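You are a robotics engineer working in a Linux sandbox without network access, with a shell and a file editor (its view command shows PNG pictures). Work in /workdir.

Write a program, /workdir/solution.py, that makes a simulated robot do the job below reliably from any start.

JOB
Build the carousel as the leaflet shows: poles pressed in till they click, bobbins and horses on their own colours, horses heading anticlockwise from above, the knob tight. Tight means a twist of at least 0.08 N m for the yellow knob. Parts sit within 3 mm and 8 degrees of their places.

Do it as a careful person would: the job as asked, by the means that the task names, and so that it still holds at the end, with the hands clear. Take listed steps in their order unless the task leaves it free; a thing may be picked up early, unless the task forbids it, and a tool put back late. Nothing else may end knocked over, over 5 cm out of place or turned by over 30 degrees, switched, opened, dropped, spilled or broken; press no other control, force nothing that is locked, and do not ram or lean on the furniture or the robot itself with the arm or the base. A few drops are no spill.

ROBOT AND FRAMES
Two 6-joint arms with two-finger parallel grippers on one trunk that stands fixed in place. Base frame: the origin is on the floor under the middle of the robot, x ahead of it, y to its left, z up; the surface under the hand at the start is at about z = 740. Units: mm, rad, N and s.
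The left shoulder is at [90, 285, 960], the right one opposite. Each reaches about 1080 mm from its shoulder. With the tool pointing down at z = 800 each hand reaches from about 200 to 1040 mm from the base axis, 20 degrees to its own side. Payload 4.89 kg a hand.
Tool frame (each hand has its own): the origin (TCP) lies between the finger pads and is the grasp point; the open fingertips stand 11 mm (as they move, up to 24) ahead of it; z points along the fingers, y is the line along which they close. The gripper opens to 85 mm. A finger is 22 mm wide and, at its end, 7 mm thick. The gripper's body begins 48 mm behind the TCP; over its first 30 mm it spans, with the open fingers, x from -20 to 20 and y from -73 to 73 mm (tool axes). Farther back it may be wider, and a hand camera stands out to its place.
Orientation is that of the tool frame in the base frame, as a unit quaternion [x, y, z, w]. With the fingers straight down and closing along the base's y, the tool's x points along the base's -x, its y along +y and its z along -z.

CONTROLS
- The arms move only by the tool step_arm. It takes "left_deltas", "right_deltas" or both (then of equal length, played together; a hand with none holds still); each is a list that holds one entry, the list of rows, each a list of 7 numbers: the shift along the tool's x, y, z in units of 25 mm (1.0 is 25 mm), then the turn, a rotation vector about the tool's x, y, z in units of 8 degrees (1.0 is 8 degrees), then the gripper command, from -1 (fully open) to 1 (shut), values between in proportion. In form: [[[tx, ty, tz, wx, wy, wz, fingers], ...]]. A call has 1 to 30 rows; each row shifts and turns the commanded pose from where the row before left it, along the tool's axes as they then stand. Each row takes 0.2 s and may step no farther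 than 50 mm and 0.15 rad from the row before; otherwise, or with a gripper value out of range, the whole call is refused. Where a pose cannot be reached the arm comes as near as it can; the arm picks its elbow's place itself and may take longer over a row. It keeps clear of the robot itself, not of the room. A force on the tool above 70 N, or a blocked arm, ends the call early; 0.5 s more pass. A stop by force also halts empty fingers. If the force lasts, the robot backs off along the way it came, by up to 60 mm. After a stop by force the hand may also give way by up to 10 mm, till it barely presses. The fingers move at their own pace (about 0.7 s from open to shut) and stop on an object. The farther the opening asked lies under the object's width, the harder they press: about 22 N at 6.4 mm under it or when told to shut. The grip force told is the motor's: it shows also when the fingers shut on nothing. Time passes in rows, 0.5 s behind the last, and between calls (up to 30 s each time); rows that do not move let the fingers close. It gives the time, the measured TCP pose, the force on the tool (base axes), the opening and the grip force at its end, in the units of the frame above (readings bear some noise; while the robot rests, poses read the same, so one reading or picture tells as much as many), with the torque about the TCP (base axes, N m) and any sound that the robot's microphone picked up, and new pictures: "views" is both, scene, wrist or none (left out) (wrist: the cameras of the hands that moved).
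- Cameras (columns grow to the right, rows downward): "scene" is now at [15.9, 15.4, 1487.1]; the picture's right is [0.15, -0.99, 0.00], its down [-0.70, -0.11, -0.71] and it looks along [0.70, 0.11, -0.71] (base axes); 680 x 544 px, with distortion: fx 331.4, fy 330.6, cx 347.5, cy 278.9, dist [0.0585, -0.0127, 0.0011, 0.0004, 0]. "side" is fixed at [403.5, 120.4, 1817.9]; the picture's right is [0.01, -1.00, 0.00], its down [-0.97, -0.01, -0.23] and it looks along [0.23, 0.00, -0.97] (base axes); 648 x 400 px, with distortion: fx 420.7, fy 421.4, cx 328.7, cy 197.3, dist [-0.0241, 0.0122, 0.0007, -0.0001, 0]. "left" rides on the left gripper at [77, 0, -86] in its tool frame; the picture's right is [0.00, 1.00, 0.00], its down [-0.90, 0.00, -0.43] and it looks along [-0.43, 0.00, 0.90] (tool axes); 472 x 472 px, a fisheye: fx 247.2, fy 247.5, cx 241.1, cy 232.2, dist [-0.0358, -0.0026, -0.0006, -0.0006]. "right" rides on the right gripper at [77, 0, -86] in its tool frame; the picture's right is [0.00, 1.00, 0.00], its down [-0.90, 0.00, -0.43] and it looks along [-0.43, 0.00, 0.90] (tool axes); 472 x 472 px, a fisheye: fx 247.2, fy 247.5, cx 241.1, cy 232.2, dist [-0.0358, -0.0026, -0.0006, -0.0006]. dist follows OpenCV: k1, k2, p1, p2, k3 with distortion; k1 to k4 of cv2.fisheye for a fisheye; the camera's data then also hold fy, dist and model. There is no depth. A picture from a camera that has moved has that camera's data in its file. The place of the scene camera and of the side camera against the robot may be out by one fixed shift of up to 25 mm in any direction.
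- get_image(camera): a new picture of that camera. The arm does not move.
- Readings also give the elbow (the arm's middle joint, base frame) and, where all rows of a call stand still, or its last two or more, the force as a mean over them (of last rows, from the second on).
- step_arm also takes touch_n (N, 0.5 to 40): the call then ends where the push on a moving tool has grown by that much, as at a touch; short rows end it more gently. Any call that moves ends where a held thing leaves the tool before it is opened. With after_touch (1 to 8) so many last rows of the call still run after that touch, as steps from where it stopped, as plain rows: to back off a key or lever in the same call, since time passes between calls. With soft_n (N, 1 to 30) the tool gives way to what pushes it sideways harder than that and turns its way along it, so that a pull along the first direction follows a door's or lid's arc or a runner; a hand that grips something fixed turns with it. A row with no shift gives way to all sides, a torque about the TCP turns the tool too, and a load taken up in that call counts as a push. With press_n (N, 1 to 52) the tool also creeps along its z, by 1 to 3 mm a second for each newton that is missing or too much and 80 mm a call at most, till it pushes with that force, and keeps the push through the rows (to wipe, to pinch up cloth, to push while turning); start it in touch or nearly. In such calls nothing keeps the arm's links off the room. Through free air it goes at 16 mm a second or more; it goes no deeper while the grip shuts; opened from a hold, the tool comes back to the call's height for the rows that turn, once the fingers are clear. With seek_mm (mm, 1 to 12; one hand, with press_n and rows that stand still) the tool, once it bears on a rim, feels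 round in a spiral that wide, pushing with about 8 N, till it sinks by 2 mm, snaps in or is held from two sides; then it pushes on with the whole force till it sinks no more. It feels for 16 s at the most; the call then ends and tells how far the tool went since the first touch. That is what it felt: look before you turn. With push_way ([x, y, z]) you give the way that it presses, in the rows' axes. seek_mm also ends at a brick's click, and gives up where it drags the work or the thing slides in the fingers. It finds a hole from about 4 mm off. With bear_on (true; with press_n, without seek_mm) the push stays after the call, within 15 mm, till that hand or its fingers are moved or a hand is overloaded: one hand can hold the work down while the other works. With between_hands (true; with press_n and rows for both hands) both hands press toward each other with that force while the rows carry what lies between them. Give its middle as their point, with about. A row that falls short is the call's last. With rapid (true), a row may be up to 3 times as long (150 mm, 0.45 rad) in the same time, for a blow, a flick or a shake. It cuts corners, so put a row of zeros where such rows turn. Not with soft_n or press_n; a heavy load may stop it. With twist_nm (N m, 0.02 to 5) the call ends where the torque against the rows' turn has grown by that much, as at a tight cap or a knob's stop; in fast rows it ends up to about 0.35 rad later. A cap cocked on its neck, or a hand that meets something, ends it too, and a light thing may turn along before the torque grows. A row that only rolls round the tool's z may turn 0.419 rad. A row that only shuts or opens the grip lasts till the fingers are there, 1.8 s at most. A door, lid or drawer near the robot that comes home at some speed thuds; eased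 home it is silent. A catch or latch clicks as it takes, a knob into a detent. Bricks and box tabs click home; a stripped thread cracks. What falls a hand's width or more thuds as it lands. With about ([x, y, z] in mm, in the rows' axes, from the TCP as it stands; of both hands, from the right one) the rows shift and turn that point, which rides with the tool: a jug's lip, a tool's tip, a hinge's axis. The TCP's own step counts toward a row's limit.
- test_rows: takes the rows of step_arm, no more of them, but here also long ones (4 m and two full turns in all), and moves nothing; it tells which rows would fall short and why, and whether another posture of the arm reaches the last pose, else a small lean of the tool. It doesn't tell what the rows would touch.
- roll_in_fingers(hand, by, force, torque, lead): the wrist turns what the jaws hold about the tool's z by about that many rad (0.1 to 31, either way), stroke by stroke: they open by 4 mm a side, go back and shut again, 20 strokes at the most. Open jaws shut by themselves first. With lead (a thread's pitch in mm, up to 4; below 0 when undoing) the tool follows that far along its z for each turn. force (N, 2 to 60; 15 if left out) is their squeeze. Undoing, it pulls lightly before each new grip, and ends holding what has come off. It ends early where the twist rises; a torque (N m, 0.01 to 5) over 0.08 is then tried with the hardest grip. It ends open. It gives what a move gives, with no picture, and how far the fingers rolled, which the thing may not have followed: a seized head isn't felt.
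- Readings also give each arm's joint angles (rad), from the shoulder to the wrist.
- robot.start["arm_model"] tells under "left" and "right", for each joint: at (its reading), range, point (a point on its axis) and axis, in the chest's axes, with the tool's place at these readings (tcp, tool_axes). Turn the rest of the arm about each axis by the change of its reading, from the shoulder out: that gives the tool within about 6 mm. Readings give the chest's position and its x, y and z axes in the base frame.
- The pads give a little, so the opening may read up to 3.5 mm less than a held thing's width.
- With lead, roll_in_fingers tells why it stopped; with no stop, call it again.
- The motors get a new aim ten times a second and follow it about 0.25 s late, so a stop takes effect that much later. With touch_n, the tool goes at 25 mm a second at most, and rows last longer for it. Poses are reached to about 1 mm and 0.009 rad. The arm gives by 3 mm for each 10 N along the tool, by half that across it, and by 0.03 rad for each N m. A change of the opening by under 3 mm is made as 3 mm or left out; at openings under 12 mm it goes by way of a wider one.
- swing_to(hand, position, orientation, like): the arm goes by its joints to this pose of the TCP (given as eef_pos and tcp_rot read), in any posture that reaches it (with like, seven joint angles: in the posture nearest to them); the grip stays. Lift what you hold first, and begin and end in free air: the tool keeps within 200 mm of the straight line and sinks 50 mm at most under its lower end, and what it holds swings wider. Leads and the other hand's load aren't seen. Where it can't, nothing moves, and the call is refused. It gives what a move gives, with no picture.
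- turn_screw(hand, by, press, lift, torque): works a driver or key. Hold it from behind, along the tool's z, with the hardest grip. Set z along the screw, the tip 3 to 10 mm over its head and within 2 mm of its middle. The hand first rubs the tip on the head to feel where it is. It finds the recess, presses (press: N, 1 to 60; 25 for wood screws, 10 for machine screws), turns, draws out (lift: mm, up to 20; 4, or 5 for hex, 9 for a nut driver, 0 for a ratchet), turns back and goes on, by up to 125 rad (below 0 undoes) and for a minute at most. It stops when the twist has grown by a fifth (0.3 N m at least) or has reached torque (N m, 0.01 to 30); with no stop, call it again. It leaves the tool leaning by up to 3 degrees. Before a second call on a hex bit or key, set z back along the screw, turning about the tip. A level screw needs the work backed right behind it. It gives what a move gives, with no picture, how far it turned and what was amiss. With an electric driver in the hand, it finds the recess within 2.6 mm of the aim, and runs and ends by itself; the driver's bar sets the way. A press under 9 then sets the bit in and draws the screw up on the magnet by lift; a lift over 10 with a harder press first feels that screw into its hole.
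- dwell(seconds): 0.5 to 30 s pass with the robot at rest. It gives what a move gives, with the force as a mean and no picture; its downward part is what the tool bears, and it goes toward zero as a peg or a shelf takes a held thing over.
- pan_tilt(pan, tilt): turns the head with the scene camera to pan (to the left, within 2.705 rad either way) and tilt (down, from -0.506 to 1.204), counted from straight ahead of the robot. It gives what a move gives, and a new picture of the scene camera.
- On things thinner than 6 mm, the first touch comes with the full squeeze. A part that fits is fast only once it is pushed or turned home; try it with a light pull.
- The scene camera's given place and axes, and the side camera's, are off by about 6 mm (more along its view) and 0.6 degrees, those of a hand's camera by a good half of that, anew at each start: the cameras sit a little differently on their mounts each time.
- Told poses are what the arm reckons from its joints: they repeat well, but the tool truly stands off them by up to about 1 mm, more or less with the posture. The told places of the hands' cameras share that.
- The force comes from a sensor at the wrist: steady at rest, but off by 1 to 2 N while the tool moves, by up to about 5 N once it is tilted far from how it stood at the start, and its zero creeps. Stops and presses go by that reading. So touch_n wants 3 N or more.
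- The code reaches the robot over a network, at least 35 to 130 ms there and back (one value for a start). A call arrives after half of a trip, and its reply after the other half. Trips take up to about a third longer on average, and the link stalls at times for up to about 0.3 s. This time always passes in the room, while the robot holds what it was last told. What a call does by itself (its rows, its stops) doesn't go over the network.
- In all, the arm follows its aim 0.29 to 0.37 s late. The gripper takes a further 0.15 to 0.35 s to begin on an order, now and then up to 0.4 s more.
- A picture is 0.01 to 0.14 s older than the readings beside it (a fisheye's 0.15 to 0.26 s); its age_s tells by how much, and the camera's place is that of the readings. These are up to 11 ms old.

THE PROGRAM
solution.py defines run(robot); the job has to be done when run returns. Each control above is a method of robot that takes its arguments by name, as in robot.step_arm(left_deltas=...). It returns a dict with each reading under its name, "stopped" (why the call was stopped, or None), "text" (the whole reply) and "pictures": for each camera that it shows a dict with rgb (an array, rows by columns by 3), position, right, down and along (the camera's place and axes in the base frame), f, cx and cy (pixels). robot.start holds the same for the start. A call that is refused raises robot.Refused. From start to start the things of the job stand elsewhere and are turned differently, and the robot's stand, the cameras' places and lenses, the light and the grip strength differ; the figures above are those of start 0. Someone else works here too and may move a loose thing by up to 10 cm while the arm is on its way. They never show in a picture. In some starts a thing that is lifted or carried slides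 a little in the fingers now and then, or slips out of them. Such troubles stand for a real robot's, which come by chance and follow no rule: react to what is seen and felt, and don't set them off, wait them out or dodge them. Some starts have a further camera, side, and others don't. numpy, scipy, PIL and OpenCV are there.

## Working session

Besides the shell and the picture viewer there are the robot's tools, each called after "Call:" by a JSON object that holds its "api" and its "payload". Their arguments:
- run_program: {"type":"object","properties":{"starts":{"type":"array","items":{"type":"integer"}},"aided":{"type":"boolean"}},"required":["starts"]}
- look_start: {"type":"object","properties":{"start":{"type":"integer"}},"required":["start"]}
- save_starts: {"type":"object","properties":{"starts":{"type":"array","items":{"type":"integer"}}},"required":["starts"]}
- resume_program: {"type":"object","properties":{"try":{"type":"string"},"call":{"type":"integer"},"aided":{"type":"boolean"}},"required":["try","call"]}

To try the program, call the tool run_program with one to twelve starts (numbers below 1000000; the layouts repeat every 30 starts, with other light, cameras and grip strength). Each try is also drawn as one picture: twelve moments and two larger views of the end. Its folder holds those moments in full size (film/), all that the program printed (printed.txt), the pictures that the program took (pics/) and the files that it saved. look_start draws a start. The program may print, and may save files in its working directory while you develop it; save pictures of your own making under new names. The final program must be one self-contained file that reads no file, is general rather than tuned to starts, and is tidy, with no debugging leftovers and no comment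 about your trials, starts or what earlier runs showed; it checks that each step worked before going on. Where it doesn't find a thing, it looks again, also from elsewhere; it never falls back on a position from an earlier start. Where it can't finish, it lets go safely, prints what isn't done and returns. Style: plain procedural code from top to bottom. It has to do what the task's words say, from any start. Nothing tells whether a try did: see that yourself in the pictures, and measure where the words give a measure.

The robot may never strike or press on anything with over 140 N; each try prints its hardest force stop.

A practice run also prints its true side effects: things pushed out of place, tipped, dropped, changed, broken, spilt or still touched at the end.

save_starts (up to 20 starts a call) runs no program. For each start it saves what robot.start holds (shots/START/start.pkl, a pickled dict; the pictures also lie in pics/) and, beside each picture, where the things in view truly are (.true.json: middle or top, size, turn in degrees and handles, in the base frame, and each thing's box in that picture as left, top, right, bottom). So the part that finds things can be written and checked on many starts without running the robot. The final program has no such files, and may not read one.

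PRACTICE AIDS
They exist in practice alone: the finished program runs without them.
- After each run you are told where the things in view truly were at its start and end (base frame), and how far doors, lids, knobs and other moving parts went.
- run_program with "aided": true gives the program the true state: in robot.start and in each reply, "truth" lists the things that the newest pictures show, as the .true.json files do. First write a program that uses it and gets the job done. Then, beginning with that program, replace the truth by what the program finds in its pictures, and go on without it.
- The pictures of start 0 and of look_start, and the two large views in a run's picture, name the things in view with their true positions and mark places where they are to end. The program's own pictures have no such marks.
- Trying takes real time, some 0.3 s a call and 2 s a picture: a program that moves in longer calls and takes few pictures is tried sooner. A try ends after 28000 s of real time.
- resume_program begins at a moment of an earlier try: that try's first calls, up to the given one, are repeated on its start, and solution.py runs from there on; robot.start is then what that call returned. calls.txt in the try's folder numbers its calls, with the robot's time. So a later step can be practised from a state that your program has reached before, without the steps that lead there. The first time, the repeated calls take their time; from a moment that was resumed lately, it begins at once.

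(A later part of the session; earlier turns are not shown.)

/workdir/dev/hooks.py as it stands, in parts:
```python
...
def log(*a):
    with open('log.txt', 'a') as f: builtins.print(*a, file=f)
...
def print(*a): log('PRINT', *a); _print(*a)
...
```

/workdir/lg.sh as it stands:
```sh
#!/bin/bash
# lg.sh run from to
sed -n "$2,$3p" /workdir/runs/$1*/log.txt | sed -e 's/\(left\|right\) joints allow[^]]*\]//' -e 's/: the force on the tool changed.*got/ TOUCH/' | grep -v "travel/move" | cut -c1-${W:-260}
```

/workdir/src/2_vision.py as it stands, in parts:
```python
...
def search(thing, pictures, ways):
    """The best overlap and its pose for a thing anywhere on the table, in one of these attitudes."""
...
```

Call:
{"api": "run_program", "payload": {"starts": [1,2,6,9,11,19], "aided": true}}

```text
start 1: the program crashed; ended at 215 s after 110 calls; force stops 0; side effects: ca drum is still touched; picture: runs/014_start1/film.png
truly, at the start (base frame, mm): carousel foot middle [680.0, -85.0, 853.0], turned -90.0 degrees; carousel turntable middle [749.0, 161.0, 758.0], turned -1.0 degrees; centre column middle [608.0, 302.0, 792.0], turned 93.0 degrees; red bobbin middle [799.0, 27.0, 750.0], turned 122.0 degrees; red horse middle [604.0, 384.0, 769.0], turned 90.0 degrees; yellow bobbin middle [467.0, -259.0, 761.0], turned 114.0 degrees; yellow horse middle [490.0, 3.0, 769.0], turned -97.0 degrees; green bobbin middle [543.0, -33.0, 753.0], turned -155.0 degrees; green horse middle [491.0, 395.0, 769.0], turned 163.0 degrees; purple bobbin middle [571.0, -484.0, 758.0], turned -28.0 degrees; purple horse middle [504.0, -115.0, 769.0], turned -89.0 degrees; orange bobbin middle [461.0, -123.0, 755.0], turned 138.0 degrees; orange horse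 middle [519.0, 217.0, 769.0], turned 9.0 degrees; striped canopy middle [600.0, -291.0, 766.0], turned -93.0 degrees; white pole middle [720.0, -548.0, 805.0], turned -55.0 degrees; white pole middle [751.0, -526.0, 805.0], turned -55.0 degrees
truly, at the end (base frame, mm): carousel foot middle [680.0, -86.0, 853.0], turned -90.0 degrees; carousel turntable middle [679.0, -87.0, 777.0], turned -33.0 degrees; centre column middle [691.0, -112.0, 1031.0], turned 72.0 degrees; red bobbin middle [799.0, 27.0, 750.0], turned 122.0 degrees; red horse middle [604.0, 384.0, 769.0], turned 90.0 degrees; yellow bobbin middle [467.0, -259.0, 761.0], turned 114.0 degrees; yellow horse middle [490.0, 3.0, 769.0], turned -97.0 degrees; green bobbin middle [543.0, -33.0, 753.0], turned -155.0 degrees; green horse middle [491.0, 395.0, 769.0], turned 163.0 degrees; purple bobbin middle [571.0, -484.0, 758.0], turned -28.0 degrees; purple horse middle [504.0, -115.0, 769.0], turned -89.0 degrees; orange bobbin middle [461.0, -123.0, 755.0], turned 138.0 degrees; orange horse middle [519.0, 217.0, 769.0], turned 9.0 degrees; striped canopy middle [600.0, -291.0, 766.0], turned -93.0 degrees; white pole middle [720.0, -548.0, 805.0], turned -55.0 degrees; white pole middle [751.0, -526.0, 805.0], turned -55.0 degrees
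Traceback (most recent call last):
  File "solution.py", line 1313, in run
    _run(spy)
    ~~~~^^^^^
  File "solution.py", line 1215, in run
    build()
    ~~~~~^^
  File "solution.py", line 1221, in build
    install(thing)
    ~~~~~~~^^^^^^^
  File "solution.py", line 1318, in install
    try: _install(thing)
         ~~~~~~~~^^^^^^^
  File "solution.py", line 1274, in g
    t = time.time(); r = orig(*a, **k); DEV['dt'] = time.time() - t
                         ~~~~^^^^^^^^^
  File "solution.py", line 1233, in install
    mount(thing)
    ~~~~~^^^^^^^
  File "solution.py", line 1166, in mount
    _, angle, left = choose_placing(thing, hand, thing["hold"], tool_pose(hand))
                     ~~~~~~~~~~~~~~^^^^^^^^^^^^^^^^^^^^^^^^^^^^^^^^^^^^^^^^^^^^^
  File "solution.py", line 1035, in choose_placing
    wanted = -160 if thing["kind"] == "knob" else posture(hand, start)["roll"]
                                                  ~~~~~~~~~~~~~~~~~~~~^^^^^^^^
TypeError: 'NoneType' object is not subscriptable

start 2: the program ran to its end; ended at 1243 s after 620 calls; force stops 0; side effects: none; picture: runs/014_start2/film.png
truly, at the start (base frame, mm): carousel foot middle [688.0, 21.0, 853.0], turned -92.0 degrees; carousel turntable middle [734.0, 224.0, 758.0], turned 2.0 degrees; centre column middle [592.0, 179.0, 792.0], turned 31.0 degrees; red bobbin middle [846.0, -38.0, 750.0], turned 129.0 degrees; red horse middle [573.0, 327.0, 769.0], turned 148.0 degrees; yellow bobbin middle [503.0, 130.0, 761.0], turned 126.0 degrees; yellow horse middle [523.0, -121.0, 769.0], turned -94.0 degrees; green bobbin middle [467.0, -86.0, 753.0], turned 109.0 degrees; green horse middle [508.0, 206.0, 769.0], turned -57.0 degrees; purple bobbin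 middle [485.0, -253.0, 758.0], turned -177.0 degrees; purple horse middle [719.0, 439.0, 769.0], turned -160.0 degrees; orange bobbin middle [514.0, -197.0, 755.0], turned -11.0 degrees; orange horse middle [545.0, 76.0, 769.0], turned 175.0 degrees; striped canopy middle [678.0, -199.0, 766.0], turned 179.0 degrees; white pole middle [698.0, -356.0, 805.0], turned -113.0 degrees; white pole middle [733.0, -371.0, 805.0], turned -113.0 degrees
truly, at the end (base frame, mm): carousel foot middle [689.0, 21.0, 853.0], turned -92.0 degrees; carousel turntable middle [689.0, 21.0, 777.0], turned -39.0 degrees; centre column middle [689.0, 21.0, 848.0], turned 9.0 degrees; red bobbin middle [644.0, -34.0, 795.0], turned 118.0 degrees; red horse middle [644.0, -34.0, 821.0], turned -39.0 degrees; yellow bobbin middle [727.0, -38.0, 806.0], turned 114.0 degrees; yellow horse middle [729.0, -36.0, 843.0], turned 32.0 degrees; green bobbin middle [756.0, 39.0, 798.0], turned 108.0 degrees; green horse middle [756.0, 42.0, 827.0], turned 104.0 degrees; purple bobbin middle [692.0, 90.0, 803.0], turned -142.0 degrees; purple horse middle [689.0, 89.0, 837.0], turned 177.0 degrees; orange bobbin middle [624.0, 46.0, 801.0], turned 21.0 degrees; orange horse middle [623.0, 43.0, 832.0], turned -110.0 degrees; striped canopy middle [688.0, 21.0, 926.0], turned -164.0 degrees; white pole middle [756.0, 39.0, 834.0], turned -84.0 degrees; white pole middle [692.0, 90.0, 834.0], turned -54.0 degrees
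the pole has been moved

start 6: the program crashed; ended at 728 s after 411 calls; force stops 0; side effects: ca bobbin1 is still touched; picture: runs/014_start6/film.png
truly, at the start (base frame, mm): carousel foot middle [625.0, 89.0, 853.0], turned -92.0 degrees; carousel turntable middle [686.0, 291.0, 758.0], turned 90.0 degrees; centre column middle [467.0, 484.0, 792.0], turned 98.0 degrees; red bobbin middle [485.0, 194.0, 750.0], turned -91.0 degrees; red horse middle [532.0, 236.0, 769.0], turned -110.0 degrees; yellow bobbin middle [777.0, -297.0, 761.0], turned 70.0 degrees; yellow horse middle [418.0, 62.0, 769.0], turned -164.0 degrees; green bobbin middle [434.0, -286.0, 753.0], turned -38.0 degrees; green horse middle [579.0, 512.0, 769.0], turned -34.0 degrees; purple bobbin middle [413.0, -40.0, 758.0], turned -105.0 degrees; purple horse middle [800.0, 115.0, 769.0], turned -108.0 degrees; orange bobbin middle [422.0, -83.0, 755.0], turned 29.0 degrees; orange horse middle [737.0, 497.0, 769.0], turned 79.0 degrees; striped canopy middle [643.0, -130.0, 766.0], turned -95.0 degrees; white pole middle [510.0, -302.0, 805.0], turned -87.0 degrees; white pole middle [548.0, -300.0, 805.0], turned -87.0 degrees
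truly, at the end (base frame, mm): carousel foot middle [625.0, 89.0, 853.0], turned -92.0 degrees; carousel turntable middle [625.0, 88.0, 777.0], turned 91.0 degrees; centre column middle [625.0, 88.0, 848.0], turned 46.0 degrees; red bobbin middle [695.0, 89.0, 795.0], turned -77.0 degrees; red horse middle [532.0, 236.0, 769.0], turned -110.0 degrees; yellow bobbin middle [698.0, 183.0, 934.0], turned 125.0 degrees; yellow horse middle [418.0, 62.0, 769.0], turned -164.0 degrees; green bobbin middle [567.0, 129.0, 798.0], turned -19.0 degrees; green horse middle [579.0, 512.0, 769.0], turned -34.0 degrees; purple bobbin middle [569.0, 46.0, 803.0], turned -164.0 degrees; purple horse middle [800.0, 115.0, 769.0], turned -108.0 degrees; orange bobbin middle [647.0, 22.0, 801.0], turned 55.0 degrees; orange horse middle [737.0, 497.0, 769.0], turned 79.0 degrees; striped canopy middle [643.0, -130.0, 766.0], turned -95.0 degrees; white pole middle [695.0, 89.0, 832.0], turned -59.0 degrees; white pole middle [645.0, 155.0, 832.0], turned -48.0 degrees
the pole has been moved
Traceback (most recent call last):
  File "solution.py", line 1313, in run
    _run(spy)
    ~~~~^^^^^
  File "solution.py", line 1215, in run
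    build()
    ~~~~~^^
  File "solution.py", line 1221, in build
    install(thing)
    ~~~~~~~^^^^^^^
  File "solution.py", line 1318, in install
    try: _install(thing)
         ~~~~~~~~^^^^^^^
  File "solution.py", line 1274, in g
    t = time.time(); r = orig(*a, **k); DEV['dt'] = time.time() - t
                         ~~~~^^^^^^^^^
  File "solution.py", line 1233, in install
    mount(thing)
    ~~~~~^^^^^^^
  File "solution.py", line 1166, in mount
    _, angle, left = choose_placing(thing, hand, thing["hold"], tool_pose(hand))
                     ~~~~~~~~~~~~~~^^^^^^^^^^^^^^^^^^^^^^^^^^^^^^^^^^^^^^^^^^^^^
  File "solution.py", line 1035, in choose_placing
    wanted = -160 if thing["kind"] == "knob" else posture(hand, start)["roll"]
                                                  ~~~~~~~~~~~~~~~~~~~~^^^^^^^^
TypeError: 'NoneType' object is not subscriptable

start 9: the program ran to its end; ended at 1311 s after 631 calls; force stops 0; side effects: none; picture: runs/014_start9/film.png
truly, at the start (base frame, mm): carousel foot middle [703.0, 5.0, 853.0], turned -86.0 degrees; carousel turntable middle [692.0, 234.0, 758.0], turned -81.0 degrees; centre column middle [593.0, 433.0, 792.0], turned -37.0 degrees; red bobbin middle [469.0, -196.0, 750.0], turned 10.0 degrees; red horse middle [522.0, 266.0, 770.0], turned 8.0 degrees; yellow bobbin middle [557.0, -190.0, 761.0], turned -22.0 degrees; yellow horse middle [567.0, -96.0, 769.0], turned -65.0 degrees; green bobbin middle [567.0, -459.0, 753.0], turned 99.0 degrees; green horse middle [494.0, 428.0, 769.0], turned 129.0 degrees; purple bobbin middle [489.0, -78.0, 758.0], turned 102.0 degrees; purple horse middle [491.0, 89.0, 769.0], turned 60.0 degrees; orange bobbin middle [713.0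, -514.0, 755.0], turned 51.0 degrees; orange horse middle [452.0, 263.0, 769.0], turned 85.0 degrees; striped canopy middle [789.0, -251.0, 766.0], turned 81.0 degrees; white pole middle [614.0, -420.0, 805.0], turned -90.0 degrees; white pole middle [652.0, -420.0, 805.0], turned -90.0 degrees
truly, at the end (base frame, mm): carousel foot middle [703.0, 4.0, 853.0], turned -86.0 degrees; carousel turntable middle [703.0, 4.0, 777.0], turned -106.0 degrees; centre column middle [674.0, 228.0, 792.0], turned -95.0 degrees; red bobbin middle [635.0, 23.0, 795.0], turned 33.0 degrees; red horse middle [635.0, 21.0, 821.0], turned -106.0 degrees; yellow bobbin middle [664.0, -54.0, 806.0], turned -9.0 degrees; yellow horse middle [665.0, -55.0, 843.0], turned -32.0 degrees; green bobbin middle [745.0, -52.0, 798.0], turned 176.0 degrees; green horse middle [748.0, -50.0, 827.0], turned 38.0 degrees; purple bobbin middle [769.0, 28.0, 803.0], turned 139.0 degrees; purple horse middle [769.0, 29.0, 837.0], turned 110.0 degrees; orange bobbin middle [700.0, 74.0, 801.0], turned 125.0 degrees; orange horse middle [697.0, 74.0, 832.0], turned -178.0 degrees; striped canopy middle [703.0, 4.0, 920.0], turned 100.0 degrees; white pole middle [769.0, 27.0, 834.0], turned -48.0 degrees; white pole middle [701.0, 74.0, 832.0], turned -48.0 degrees
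the pole has been moved

start 11: the program crashed; ended at 618 s after 353 calls; force stops 0; side effects: ca bobbin2 is still touched; ca base is still touched; picture: runs/014_start11/film.png
truly, at the start (base frame, mm): carousel foot middle [620.0, -38.0, 853.0], turned -82.0 degrees; carousel turntable middle [606.0, 236.0, 758.0], turned -68.0 degrees; centre column middle [375.0, 388.0, 792.0], turned 136.0 degrees; red bobbin middle [367.0, -325.0, 750.0], turned -119.0 degrees; red horse middle [392.0, -69.0, 769.0], turned 105.0 degrees; yellow bobbin middle [429.0, -254.0, 761.0], turned -176.0 degrees; yellow horse middle [487.0, 3.0, 769.0], turned 92.0 degrees; green bobbin middle [429.0, -427.0, 753.0], turned -146.0 degrees; green horse middle [551.0, 484.0, 769.0], turned 11.0 degrees; purple bobbin middle [400.0, -161.0, 758.0], turned -80.0 degrees; purple horse middle [402.0, 54.0, 769.0], turned 70.0 degrees; orange bobbin middle [449.0, -213.0, 755.0], turned -167.0 degrees; orange horse middle [554.0, 409.0, 769.0], turned -22.0 degrees; striped canopy middle [620.0, -262.0, 766.0], turned -92.0 degrees; white pole middle [541.0, -456.0, 805.0], turned -92.0 degrees; white pole middle [579.0, -457.0, 805.0], turned -92.0 degrees
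truly, at the end (base frame, mm): carousel foot middle [721.0, -83.0, 864.0], turned -90.0 degrees; carousel turntable middle [617.0, -31.0, 774.0], turned -132.0 degrees; centre column middle [533.0, -13.0, 772.0], turned 59.0 degrees; red bobbin middle [579.0, -68.0, 778.0], turned -95.0 degrees; red horse middle [392.0, -69.0, 769.0], turned 105.0 degrees; yellow bobbin middle [429.0, -254.0, 761.0], turned -176.0 degrees; yellow horse middle [447.0, 2.0, 750.0], turned 95.0 degrees; green bobbin middle [694.0, -38.0, 930.0], turned -101.0 degrees; green horse middle [551.0, 484.0, 769.0], turned 11.0 degrees; purple bobbin middle [400.0, -161.0, 758.0], turned -80.0 degrees; purple horse middle [402.0, 54.0, 769.0], turned 70.0 degrees; orange bobbin middle [449.0, -213.0, 755.0], turned -167.0 degrees; orange horse middle [554.0, 409.0, 769.0], turned -22.0 degrees; striped canopy middle [620.0, -262.0, 766.0], turned -92.0 degrees; white pole middle [635.0, 42.0, 825.0], turned -78.0 degrees; white pole middle [555.0, 25.0, 816.0], turned -78.0 degrees
Traceback (most recent call last):
  File "solution.py", line 1313, in run
    _run(spy)
    ~~~~^^^^^
  File "solution.py", line 1215, in run
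    build()
    ~~~~~^^
  File "solution.py", line 1221, in build
    install(thing)
    ~~~~~~~^^^^^^^
  File "solution.py", line 1318, in install
    try: _install(thing)
         ~~~~~~~~^^^^^^^
  File "solution.py", line 1274, in g
    t = time.time(); r = orig(*a, **k); DEV['dt'] = time.time() - t
                         ~~~~^^^^^^^^^
  File "solution.py", line 1233, in install
    mount(thing)
    ~~~~~^^^^^^^
  File "solution.py", line 1167, in mount
    travel(hand, aim(thing, angle, hover_height(thing))[0])
    ~~~~~~^^^^^^^^^^^^^^^^^^^^^^^^^^^^^^^^^^^^^^^^^^^^^^^^^
  File "solution.py", line 818, in travel
    move(hand, *way)
    ~~~~^^^^^^^^^^^^
  File "solution.py", line 811, in move
    raise Setback(f"the {hand} arm fell short of its aim")
<run_path>.Setback: the right arm fell short of its aim

start 19: the program crashed; ended at 532 s after 313 calls; force stops 0; side effects: ca bobbin0 is still touched; picture: runs/014_start19/film.png
truly, at the start (base frame, mm): carousel foot middle [696.0, -40.0, 853.0], turned -91.0 degrees; carousel turntable middle [685.0, 231.0, 758.0], turned -1.0 degrees; centre column middle [509.0, 302.0, 792.0], turned -6.0 degrees; red bobbin middle [525.0, -123.0, 750.0], turned 175.0 degrees; red horse middle [491.0, -61.0, 769.0], turned -153.0 degrees; yellow bobbin middle [677.0, -489.0, 761.0], turned 111.0 degrees; yellow horse middle [517.0, 96.0, 769.0], turned -2.0 degrees; green bobbin middle [617.0, -518.0, 753.0], turned 53.0 degrees; green horse middle [503.0, 183.0, 769.0], turned 169.0 degrees; purple bobbin middle [527.0, -407.0, 758.0], turned 52.0 degrees; purple horse middle [504.0, 19.0, 769.0], turned 3.0 degrees; orange bobbin middle [563.0, -45.0, 755.0], turned -18.0 degrees; orange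 horse middle [665.0, 456.0, 769.0], turned -13.0 degrees; striped canopy middle [663.0, -264.0, 766.0], turned -86.0 degrees; white pole middle [614.0, -420.0, 805.0], turned -90.0 degrees; white pole middle [652.0, -420.0, 805.0], turned -90.0 degrees
truly, at the end (base frame, mm): carousel foot middle [696.0, -41.0, 853.0], turned -91.0 degrees; carousel turntable middle [696.0, -40.0, 777.0], turned -24.0 degrees; centre column middle [696.0, -40.0, 848.0], turned -24.0 degrees; red bobbin middle [644.0, -54.0, 923.0], turned 177.0 degrees; red horse middle [491.0, -61.0, 769.0], turned -153.0 degrees; yellow bobbin middle [677.0, -489.0, 761.0], turned 111.0 degrees; yellow horse middle [517.0, 96.0, 769.0], turned -2.0 degrees; green bobbin middle [617.0, -518.0, 753.0], turned 53.0 degrees; green horse middle [503.0, 183.0, 769.0], turned 169.0 degrees; purple bobbin middle [527.0, -407.0, 758.0], turned 52.0 degrees; purple horse middle [504.0, 19.0, 769.0], turned 3.0 degrees; orange bobbin middle [563.0, -45.0, 755.0], turned -18.0 degrees; orange horse middle [665.0, 456.0, 769.0], turned -13.0 degrees; striped canopy middle [663.0, -264.0, 766.0], turned -86.0 degrees; white pole middle [758.0, -71.0, 832.0], turned -66.0 degrees; white pole middle [743.0, 9.0, 832.0], turned -54.0 degrees
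the turntable has been moved
Traceback (most recent call last):
  File "solution.py", line 1313, in run
    _run(spy)
    ~~~~^^^^^
  File "solution.py", line 1215, in run
    build()
    ~~~~~^^
  File "solution.py", line 1221, in build
    install(thing)
    ~~~~~~~^^^^^^^
  File "solution.py", line 1318, in install
    try: _install(thing)
         ~~~~~~~~^^^^^^^
  File "solution.py", line 1274, in g
    t = time.time(); r = orig(*a, **k); DEV['dt'] = time.time() - t
                         ~~~~^^^^^^^^^
  File "solution.py", line 1233, in install
    mount(thing)
    ~~~~~^^^^^^^
  File "solution.py", line 1166, in mount
    _, angle, left = choose_placing(thing, hand, thing["hold"], tool_pose(hand))
    ^^^^^^^^^^^^^^
TypeError: cannot unpack non-iterable NoneType object
```

```bash
cd /workdir; for s in 1 2 6 9 11 19; do echo "== $s $(tail -1 runs/014_start$s/log.txt)"; grep -h "calib" runs/014_start$s/log.txt | tail -2; grep -h "heard\|EXC\|slip\|left the" runs/014_start$s/log.txt | cut -c1-230; done; echo; ./lg.sh 014_start9 1 2000 | sed -n '/===== column/,/===== pole/p' | grep -v "pick/"
```

```text
== 1 END real 211 cpu 40
   calib right [ 2.3 -1.   1.4] [-1.2 -3.9  0.4] dt 13.0
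   calib left [-0.3 -3.2 -1.2] [1.9 0.1 0.1] dt 14.3
EXC ll
== 2 END real 1151 cpu 99
   calib right [-2.3 -0.6 -4.2] [-2.6  5.7  2.6] dt 15.5
   calib left [ 2.3  3.4 -1.5] [-2.4  1.4 -0.2] dt 6.6
#281 t486 mount/lower r 3 {'touch_n': 30} [727.8 -37.9 884.9] F [ 2.4 -1.5 13.9] Mz 0.000 w 12.0 g 34.7 heard: snap
== 6 END real 614 cpu 81
   calib right [ 0.2 -1.3  7.4] [0.  0.5 1.7] dt 7.1
   calib left [ 3.   1.4 -1. ] [5.2 2.3 1. ] dt 14.7
#77 t170 release/set_fingers l 2  [621.3  96.6 989.9] F [ 0.6 -2.2  0.9] Mz 0.090 w 45.5 g 0.0 heard: thud
#139 t273 mount/lower r 3 {'touch_n': 30} [695.5  92.9 887.2] F [ 0.5 -0.1 13.2] Mz 0.030 w 12.1 g 27.2 heard: snap
#170 t322 mount/lower r 3 {'touch_n': 30} [644.  157.3 888.2] F [-1.5  1.6 13.9] Mz 0.010 w 12.1 g 26.9 heard: snap
#237 t425 mount/lower r 3 {'touch_n': 30} [571.5  43.6 887. ] F [-1.1 -0.2 12.9] Mz 0.030 w 12.1 g 27.3 heard: snap
EXC ll
== 9 END real 1179 cpu 93
   calib right [ 2.8 -0.  -3.1] [-0.8  1.5 -0.2] dt 10.3
   calib left [1.5 0.6 2.9] [ 0.3 -1.3 -2.2] dt 14.4
#91 t210 go_and_look/move l 23  [ 691.2  185.3 1069.5] F [0.9 0.3 0.9] Mz 0.020 w 24.5 g 0.0 heard: thud | stopped in row 13 (left hand): the held thing left the tool; the commanded pose is now the measured one
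EXC ^^^^^^^^^^^^^^^^^^^^^^^^^^^^^^^^^^^^^^^^^^^^^^^^^^^^^^^^^^^^^^^^^^^^^^^^^^^^
    raise Setback(f"the {thing['name']} slipped out of the fingers")
<run_path>.Setback: the column slipped out of the fingers
#177 t337 mount/lower r 3 {'touch_n': 30} [699.2  75.6 887.8] F [-1.5  2.3 12.5] Mz 0.040 w 11.9 g 37.2 heard: snap
#210 t390 mount/lower r 3 {'touch_n': 30} [635.5  22.8 887.6] F [-2.2 -2.2 12.7] Mz 0.010 w 11.9 g 36.8 heard: snap
#242 t440 mount/lower r 3 {'touch_n': 30} [665.1 -55.5 887.2] F [-1.7 -1.9 14.8] Mz 0.010 w 11.9 g 37.1 heard: snap
== 11 END real 500 cpu 62
   calib right [-0.9  1.9  8.4] [ 0.9 -2.1 -1.7] dt 15.0
   calib left [-0.3  4.4  4.6] [-1.   0.5 -1. ] dt 6.4
EXC        ~~~~^^^^^^^^^
== 19 END real 460 cpu 61
   calib right [0.4 1.1 2.7] [ 3.  -0.2  1.8] dt 13.5
   calib left [ 2.6 -0.2 -1.5] [-0.9 -0.1 -3.3] dt 15.2
EXC ion.py", line 1318, in install

===== column call 77 real 184
   grip column ('left', 'tilt 0', array([ -0. ,  -0. , 108.9]), 'roll -4') dt 0.7
#80 t194 go_and_look/move l 11  [666.3 459.8 908.7] F [ 0.1 -0.6  0.9] Mz 0.000 w 56.3 g 0.1 
   fit column loose 1 pics [82] share 0.92 moved [0.4 0.1 1.6] [0. 0. 0.] at [593.8 432.8 741.6] lean 0.0 TRUE-err [ 0.8 -0.2  1.6] tilt 0
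   fit column loose 1 pics [82, 85] share 0.82 moved [-0.1 -0.  -1.1] [-0.  0.  0.] at [593.7 432.7 740.5] lean 0.0 TRUE-err [ 0.7 -0.3  0.5] tilt 0
#91 t210 go_and_look/move l 23  [ 691.2  185.3 1069.5] F [0.9 0.3 0.9] Mz 0.020 w 24.5 g 0.0 heard: thud | stopped in row 13 (left hand): the held thing left the tool; the commanded pose is now the measured one
EXC ^^^^^^^^^^^^^^^^^^^^^^^^^^^^^^^^^^^^^^^^^^^^^^^^^^^^^^^^^^^^^^^^^^^^^^^^^^^^
  File "solution.py", line 1089, in go_and_look
    move(hand, *way)
    ~~~~^^^^^^^^^^^^
  File "solution.py", line 807, in move
    stopped = play(hand, poses[1:-1])
  File "solution.py", line 795, in play
    check_grip(hand)
    ~~~~~~~~~~^^^^^^
  File "solution.py", line 783, in check_grip
    raise Setback(f"the {thing['name']} slipped out of the fingers")
<run_path>.Setback: the column slipped out of the fingers

[('centre column', [674.0, 228.0, 792.0], 0)]
[('centre column', [674.0, 228.0, 792.0], 0)]
[('centre column', [674.0, 228.0, 792.0], 0)]
===== pole call 104 real 210
```

```bash
cd /workdir && W=200 ./lg.sh 014_start11 1 2000 | sed -n '/===== turntable/,/===== column/p' | grep -v "pick/\|settle"; W=200 ./lg.sh 014_start6 1 2000 | sed -n '/===== turntable/,/===== column/p' | grep -v "pick/\|settle\|loose 1"; W=200 ./lg.sh 014_start2 1 2000 | grep "mount/lower" | sed -n 7,24p
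```

```text
===== turntable call 47 real 128
   grip turntable ('right', 'tilt 41', array([-7.1,  0. , 39.6]), 'roll -15') dt 0.8
#50 t134 go_and_look/move r 30  [638.6 332.7 872. ] F [0.2 2.7 2. ] Mz -0.140 w 57.2 g 0.1 
   fit turntable loose 1 pics [52] share 0.88 moved [ 1.6 -0.4  0.4] [-0. -0.  0.] at [606.4 236.2 740.4] lean 0.0 TRUE-err [0.4 0.2 0.4] tilt 0
   fit turntable loose 1 pics [52, 55] share 0.80 moved [-0.2  0.3  0. ] [-0.  -0.  -0.1] at [606.2 236.5 740.5] lean 0.0 TRUE-err [0.2 0.5 0.5] tilt 0
#66 t157 go_and_look/move r 12  [ 704.2   38.7 1023. ] F [-0.4  2.5 -0.6] Mz -0.200 w 38.0 g 24.8 
   fit turntable held 1 pics [68] share 0.71 moved [ 0.3 -0.7  0.2] [ 0.  -0.1  0. ] at [709.2  43.2 983.6] lean 0.3 TRUE-err [0.2 0.1 0.6] tilt 0
   fit foot loose 1 pics [68] share 0.00 moved [ 1.  -3.1 -0.1] [-0. -0.  0.] at [620.6 -40.4 739.9] lean 0.0 TRUE-err [-87.4  31.6  -0.3] tilt 0
   fit turntable held 1 pics [71] share 0.74 moved [0.3 0.2 0.2] [ 0. -0. -0.] at [621.3 -41.  973.9] lean 0.3 TRUE-err [0.2 0.  0.9] tilt 0
   fit foot loose 1 pics [68, 71] share 0.08 moved [-1.1 -0.9 -0. ] [-0. -0. -0.] at [619.5 -41.3 739.9] lean 0.0 TRUE-err [-88.5  30.7  -0.4] tilt 0
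#73 t168 mount/lower r 23 {'touch_n': 3.5} [613.7 -45.8 996.8] F [ 0.   3.7 -1.2] Mz -0.280 w 38.0 g 25.3 stopped in row 17 (right hand) TOUCH
#75 t176 mount/lower r 30 {'touch_n': 8} [612.  -46.9 850.6] F [-1.4  3.6 -0.9] Mz -0.290 w 36.4 g 24.7 stopped in row 30 (right hand) TOUCH
#77 t179 mount/lower r 30 {'touch_n': 3.5} [612.3 -46.9 850.4] F [-1.4  3.5  1.2] Mz -0.320 w 36.0 g 25.1 stopped in row 5 (right hand) TOUCH
#79 t182 release/set_fingers r 2  [613.6 -46.9 850.3] F [0.  3.8 1.7] Mz -0.270 w 46.0 g 0.0 
#80 t184 release/move r 6  [ 613.4  -47.5 1022.7] F [0.4 3.3 2. ] Mz -0.230 w 46.0 g 0.0 
   fit foot loose 2 pics [82] share 0.20 moved [-0.4  1.8  0. ] [-0.  -0.   4.4] at [619.1 -39.5 739.9] lean 0.0 TRUE-err [-92.9  33.5  -0.4] tilt 0
   fit turntable mounted 1 pics [82] share 0.21 moved [ 0.2 -0.   0. ] [ 0.  -0.   0.2] at [619.3 -39.5 759.9] lean 0.0 TRUE-err [  1.3 -12.5   5.9] tilt 9
   fit turntable mounted 1 pics [82] share 0.27 moved [ 1.  -0.   2.3] [ 0.3 -0.9  4.9] at [620.5 -39.4 762.2] lean 1.0 TRUE-err [  2.3 -12.6   8.2] tilt 9
===== column call 82 real 174
===== turntable call 47 real 141
   grip turntable ('left', 'tilt 41', array([-1.8,  6.8, 39.6]), 'roll 92') dt 0.5
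#49 t127 go_and_look/move l 13  [713.6 181.1 839.6] F [ 1.  -1.8  0.7] Mz 0.020 w 57.2 g 0.1 
#63 t149 go_and_look/move l 21  [ 618.7  -25.7 1024.8] F [ 0.9 -1.7 -1.9] Mz -0.040 w 38.0 g 27.2 
   fit turntable held 1 pics [65] share 0.78 moved [-1.1 -0.   0.2] [0.  0.3 0.1] at [617.6 -33.3 985.2] lean 0.2 TRUE-err [-0.4  0.7  0.2] tilt 0
   fit turntable held 1 pics [68] share 0.76 moved [ 0.   0.3 -0.1] [-0.1 -0.  -0.1] at [622.1  88.9 973.1] lean 0.1 TRUE-err [-1.   0.9  0.1] tilt 0
#72 t163 mount/lower l 23 {'touch_n': 3.5} [621.   96.6 990.1] F [ 2.8 -1.5 -0.1] Mz 0.100 w 38.0 g 26.7 
#73 t164 mount/lower l 30 {'touch_n': 8} [621.4  96.7 989.8] F [ 1.5 -2.1 -1.3] Mz 0.070 w 38.0 g 27.8 stopped in row 3 (left hand) TOUCH
#75 t167 mount/lower l 30 {'touch_n': 3.5} [621.4  96.7 989.7] F [ 1.  -2.  -1.3] Mz 0.080 w 38.0 g 26.7 stopped in row 4 (left hand) TOUCH
#77 t170 release/set_fingers l 2  [621.3  96.6 989.9] F [ 0.6 -2.2  0.9] Mz 0.090 w 45.5 g 0.0 heard: thud
#78 t171 release/move l 3  [ 620.8   96.5 1022.4] F [ 0.8 -1.8  0.8] Mz 0.030 w 45.5 g 0.0 
   fit foot loose 2 pics [80] share 0.94 moved [ 0.5 -0.1 -0.7] [0.  0.1 1.1] at [622.9  89.2 739.1] lean 0.2 TRUE-err [-1.8  0.3 -1.2] tilt 0
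   fit turntable mounted 1 pics [80] share 0.97 moved [-0.  -0.  -0.2] [ 0.   0.1 -0. ] at [622.9  89.2 758.9] lean 0.2 TRUE-err [-2.1  0.2 -0.1] tilt 0
   fit turntable mounted 1 pics [80] share 0.97 moved [ 0.1 -0.1 -0.4] [-0.1  0.1 -0. ] at [622.9  89.  758.5] lean 0.4 TRUE-err [-2.   0.1 -0.5] tilt 0
===== column call 80 real 180
#129 t262 mount/lower r 10 {'touch_n': 3.5} [756.2  38.  894.3] F [0.8 0.1 0.3] Mz 0.010 w 12.0 g 34.6 
#130 t263 mount/lower r 3 {'touch_n': 8} [756.1  38.2 890.1] F [ 0.7 -0.1  0. ] Mz 0.020 w 12.0 g 34.7 
#131 t264 mount/lower r 3 {'touch_n': 30} [756.1  38.1 888. ] F [0.6 0.  0.1] Mz 0.020 w 12.0 g 35.1 
#132 t265 mount/lower r 3 {'touch_n': 30} [756.5  38.  886.2] F [ 0.8 -0.2  0.8] Mz 0.020 w 12.0 g 34.7 
#133 t267 mount/lower r 3 {'touch_n': 30} [756.5  38.  885.9] F [ 0.4 -0.2  3.9] Mz 0.020 w 12.0 g 35.1 
#134 t268 mount/lower r 3 {'touch_n': 30} [756.3  38.  885.5] F [ 0.  -0.7  7.5] Mz 0.030 w 12.0 g 34.7 
#135 t269 mount/lower r 3 {'touch_n': 30} [756.8  38.3 884.7] F [-0.1 -0.4 10.2] Mz 0.020 w 12.0 g 34.9 
#136 t270 mount/lower r 3 {'touch_n': 30} [756.6  38.4 884.6] F [ 0.3 -0.6 12.5] Mz 0.020 w 12.0 g 34.3 
#169 t321 mount/lower r 10 {'touch_n': 3.5} [691.2  89.1 895. ] F [ 0.6 -0.1 -0.5] Mz 0.010 w 12.0 g 34.5 
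#170 t322 mount/lower r 3 {'touch_n': 8} [691.3  89.3 891.1] F [ 1.   0.1 -0.4] Mz 0.010 w 12.0 g 35.2 
#171 t324 mount/lower r 3 {'touch_n': 30} [691.3  89.4 889.3] F [ 0.7  0.  -0.4] Mz 0.010 w 12.0 g 35.1 
#172 t325 mount/lower r 3 {'touch_n': 30} [691.4  89.5 887.2] F [ 0.6  0.2 -0.5] Mz 0.010 w 12.0 g 35.0 
#173 t326 mount/lower r 3 {'touch_n': 30} [691.3  89.6 885.6] F [0.9 0.4 2.1] Mz 0.010 w 12.0 g 34.6 
#174 t328 mount/lower r 3 {'touch_n': 30} [691.4  89.7 885.4] F [0.4 0.1 5.4] Mz 0.010 w 12.0 g 35.2 
#175 t329 mount/lower r 3 {'touch_n': 30} [691.2  89.5 885.2] F [ 0.3 -0.1  9.6] Mz 0.010 w 12.0 g 34.9 
#176 t330 mount/lower r 3 {'touch_n': 30} [691.7  89.7 885.1] F [ 0.6  0.1 12.8] Mz 0.010 w 12.0 g 34.9 
#204 t374 mount/lower r 10 {'touch_n': 3.5} [622.3  44.8 897. ] F [1.4 0.1 0.6] Mz 0.020 w 12.0 g 34.7 stopped in row 10 (right hand) TOUCH
#206 t376 mount/lower r 4 {'touch_n': 8} [621.9  44.5 889.6] F [ 1.   0.2 -0.2] Mz 0.000 w 12.0 g 34.6 
```

```bash
cd /workdir && cat > heldstat.py <<'E'
import sys,re,glob,numpy as np
for d in sys.argv[1:]:
  for f in sorted(glob.glob(f'runs/{d}*/log.txt')):
    print(f)
    for l in open(f):
        m=re.search(r'fit (.*?) held 1 pics \[(\d+)\] share (\S+) moved \[(.*?)\] \[(.*?)\].*?lean (\S+) ?(?:TRUE-err \[(.*?)\] tilt (\d+))?',l)
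        if m:
            mv=np.array(m[4].split(),float); e=np.array((m[7] or '0 0 0').split(),float)
            if np.linalg.norm(mv)>2 or np.linalg.norm(e)>2.8 or float(m[3])<0.5 or abs(float(m[6])-int(m[8] or 0))>2.2: print('  ',m[1],m[2],'share',m[3],'moved',mv,'lean',m[6],'err',m[7],'tilt',m[8])
E
python3 heldstat.py 014
```

```text
runs/014_start1/log.txt
runs/014_start11/log.txt
runs/014_start19/log.txt
   turntable 73 share 0.44 moved [-0.7  0.1 -0.1] lean 0.4 err -1.5 -0.8  0.2 tilt 0
   turntable 76 share 0.45 moved [0.1 0.1 0.1] lean 0.2 err -1.3 -0.7 -0.  tilt 0
runs/014_start2/log.txt
   pole 122 share 0.94 moved [0.6 0.3 0.1] lean 0.2 err  0.8 -0.5 -4.  tilt 0
   pole 125 share 0.98 moved [-0.1  0.  -0.1] lean 0.2 err  0.5 -0.7 -4.1 tilt 0
   pole 161 share 0.98 moved [ 0.3  0.5 -0. ] lean 0.7 err  0.5 -0.4 -4.9 tilt 0
   pole 164 share 0.93 moved [ 0.2 -0.1 -0. ] lean 0.2 err  0.9 -0.5 -5.1 tilt 0
   red bobbin 300 share 0.88 moved [ 0.5 -0.2  0.1] lean 1.4 err -0.  -0.3 -3.4 tilt 0
   red bobbin 303 share 0.80 moved [-0.1  0.1 -0.5] lean 1.3 err  0.2 -0.4 -2.9 tilt 1
   purple bobbin 380 share 0.80 moved [ 0.6  0.2 -0.7] lean 1.3 err  0.4 -0.3 -3.1 tilt 1
   purple bobbin 383 share 0.98 moved [ 0.6  0.5 -0.3] lean 1.0 err  0.2  0.  -3.9 tilt 1
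   yellow bobbin 405 share 0.94 moved [ 0.2  0.2 -0.1] lean 0.8 err  1.   0.  -3.9 tilt 0
   yellow bobbin 408 share 0.80 moved [-0.1 -0.1  0.1] lean 0.3 err  0.6  0.5 -3.5 tilt 1
   canopy 576 share 0.95 moved [ 0.2  0.  -0.1] lean 0.3 err  0.9 -0.5 -3.4 tilt 0
runs/014_start6/log.txt
runs/014_start9/log.txt
   yellow bobbin 404 share 0.81 moved [-0.1 -0.2  0.5] lean 0.4 err  0.9  0.8 -2.8 tilt 0
```

```bash
cd /workdir && W=200 ./lg.sh 014_start2 1 2000 | grep "calib\|fit .* loose\|grip\|search" | sed -n 18,52p
```

```text
   calib left [ 2.7  3.  -2. ] [-2.8  1.2  0.5] dt 4.8
   calib right [-1.3 -0.1 -5.8] [-2.5  5.1  1. ] dt 6.6
   calib right [-2.3 -0.6 -4.2] [-2.6  5.7  2.6] dt 15.5
   calib left [ 2.3  3.4 -1.5] [-2.4  1.4 -0.2] dt 6.6
   grip turntable ('left', 'tilt 41', array([-1.8,  6.8, 39.6]), 'roll 14') dt 0.7
   fit turntable loose 1 pics [51] share 0.86 moved [-0.5 -0.  -0.1] [-0. -0.  0.] at [732.9 224.4 739.9] lean 0.0 TRUE-err [-1.1  0.4 -0.1] tilt 0
   fit turntable loose 1 pics [51, 54] share 0.80 moved [ 0.1  0.1 -0.2] [-0.  -0.  -0.1] at [733.  224.5 739.7] lean 0.0 TRUE-err [-1.   0.5 -0.3] tilt 0
   fit foot loose 1 pics [62] share 1.00 moved [-1.4  0.3 -0. ] [ 0.  0. -0.] at [686.6  21.2 740. ] lean 0.0 TRUE-err [-1.4  0.2 -0.3] tilt 0
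   fit foot loose 1 pics [62, 65] share 1.00 moved [ 0.2  0.1 -0.7] [-0.1  0.  -0. ] at [686.8  21.2 739.2] lean 0.1 TRUE-err [-1.2  0.3 -1. ] tilt 0
   fit foot loose 2 pics [78] share 0.93 moved [ 1.1 -0.4  0.2] [-0.   0.1 -0.4] at [687.8  20.8 739.4] lean 0.1 TRUE-err [-1.1 -0.1 -0.8] tilt 0
   grip column ('left', 'tilt 0', array([ -0. ,   0. , 108.9]), 'roll 2') dt 1.0
   fit column loose 1 pics [82] share 1.00 moved [0.2 0.  1. ] [-0. -0. -0.] at [591.8 179.9 741. ] lean 0.0 TRUE-err [-0.2  0.9  1. ] tilt 0
   fit column loose 1 pics [82, 85] share 0.93 moved [ 0.   0.2 -0.6] [0. 0. 0.] at [591.8 180.  740.5] lean 0.0 TRUE-err [-0.2  1.   0.5] tilt 0
   fit foot loose 2 pics [93] share 0.92 moved [ 0.1 -0.  -0. ] [ 0.  -0.   0.1] at [687.9  20.7 739.4] lean 0.1 TRUE-err [-1.  -0.1 -0.9] tilt 0
   fit foot loose 2 pics [93, 96] share 0.93 moved [-0.  -0.1 -0.1] [-0.  0.  0.] at [687.9  20.7 739.3] lean 0.1 TRUE-err [-1.  -0.2 -1. ] tilt 0
   fit foot loose 3 pics [103] share 0.87 moved [-0.1 -0.1 -0. ] [ 0.   0.  -0.1] at [687.8  20.6 739.2] lean 0.1 TRUE-err [-1.1 -0.3 -1. ] tilt 0
   grip pole ('right', 'tilt 0', array([ -0. ,   0. , 118.4]), 'roll 18') dt 0.3
   fit rack loose 6 pics [108] share 0.85 moved [-0.9 -5.3 -1.4] [-0.   0.   0.7] at [ 766.8 -385.   738.6] lean 0.0 
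   fit pole loose 1 pics [108] share 0.89 moved [ 0.9 -0.5 -0. ] [ 0.2  0.4 -0. ] at [ 697.4 -355.5  742.6] lean 0.5 TRUE-err [-0.1  0.2 -1.4] tilt 0
   grip pole ('right', 'tilt 0', array([ -0. ,   0. , 118.4]), 'roll 17') dt 0.2
   fit rack loose 6 pics [111] share 0.93 moved [ 0.1  0.1 -1.1] [-0.   0.   0.1] at [ 766.9 -384.9  737.5] lean 0.0 
   fit pole loose 1 pics [111] share 1.00 moved [0.  0.1 0. ] [-0.  0.  0.] at [ 697.4 -355.5  741.5] lean 0.5 TRUE-err [-0.1  0.2 -2.5] tilt 0
   fit rack loose 6 pics [111, 114] share 0.94 moved [ 0.7 -0.4 -1.3] [-0. -0.  0.] at [ 767.6 -385.3  736.2] lean 0.0 
   fit pole loose 1 pics [111, 114] share 0.98 moved [-0.6  0.   0. ] [-0.3 -0.2  0. ] at [ 697.7 -356.2  740.2] lean 0.3 TRUE-err [ 0.  -0.1 -3.8] tilt 0
   fit foot loose 3 pics [122] share 0.88 moved [ 1.  -0.6 -2.6] [-0.   0.1 -0.2] at [688.7  20.  736.6] lean 0.1 TRUE-err [-0.1 -0.8 -3.6] tilt 0
   fit foot loose 3 pics [122, 125] share 0.91 moved [ 0.1  0.1 -0.1] [-0.   0.1  0. ] at [688.7  20.  736.5] lean 0.2 TRUE-err [-0.  -0.8 -3.7] tilt 0
   fit foot loose 4 pics [140] share 0.92 moved [-0.1 -0.1 -0. ] [-0.   0.1 -0.2] at [688.3  19.9 736.5] lean 0.3 TRUE-err [-0.2 -0.9 -3.7] tilt 0
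   grip pole ('right', 'tilt 0', array([ -0. ,   0. , 118.4]), 'roll 16') dt 0.2
   fit rack loose 5 pics [144] share 0.97 moved [ 0.3 -0.1 -0.4] [-0.  0. -0.] at [ 767.9 -385.4  735.8] lean 0.0 
   fit pole loose 1 pics [144] share 0.79 moved [ 0.2 -0.  -0. ] [ 0.   0.2 -0. ] at [ 733.  -370.6  739.8] lean 0.2 TRUE-err [ 0.3  0.3 -4.2] tilt 0
   fit rack loose 5 pics [144, 147] share 0.95 moved [ 0.  -0.2 -0.2] [-0.  0.  0.] at [ 768.  -385.6  735.7] lean 0.0 
   fit pole loose 1 pics [144, 147] share 0.90 moved [-0.1 -0.1  0. ] [-0.1 -0.   0. ] at [ 732.9 -370.9  739.7] lean 0.2 TRUE-err [ 0.1 -0.  -4.3] tilt 0
   fit foot loose 4 pics [161] share 0.89 moved [-0.5  0.1 -0.4] [-0.   0.  -0.1] at [687.7  19.9 736.2] lean 0.3 TRUE-err [-0.7 -0.8 -4.1] tilt 0
   fit foot loose 4 pics [161, 164] share 0.89 moved [0.1 0.1 0.1] [-0. -0. -0.] at [687.8  20.  736.2] lean 0.3 TRUE-err [-0.6 -0.7 -4. ] tilt 0
   fit foot loose 5 pics [180] share 0.90 moved [ 0.2 -0.2 -0.3] [0.  0.  0.2] at [688.   19.8 736. ] lean 0.4 TRUE-err [-0.3 -1.  -4.3] tilt 0
```

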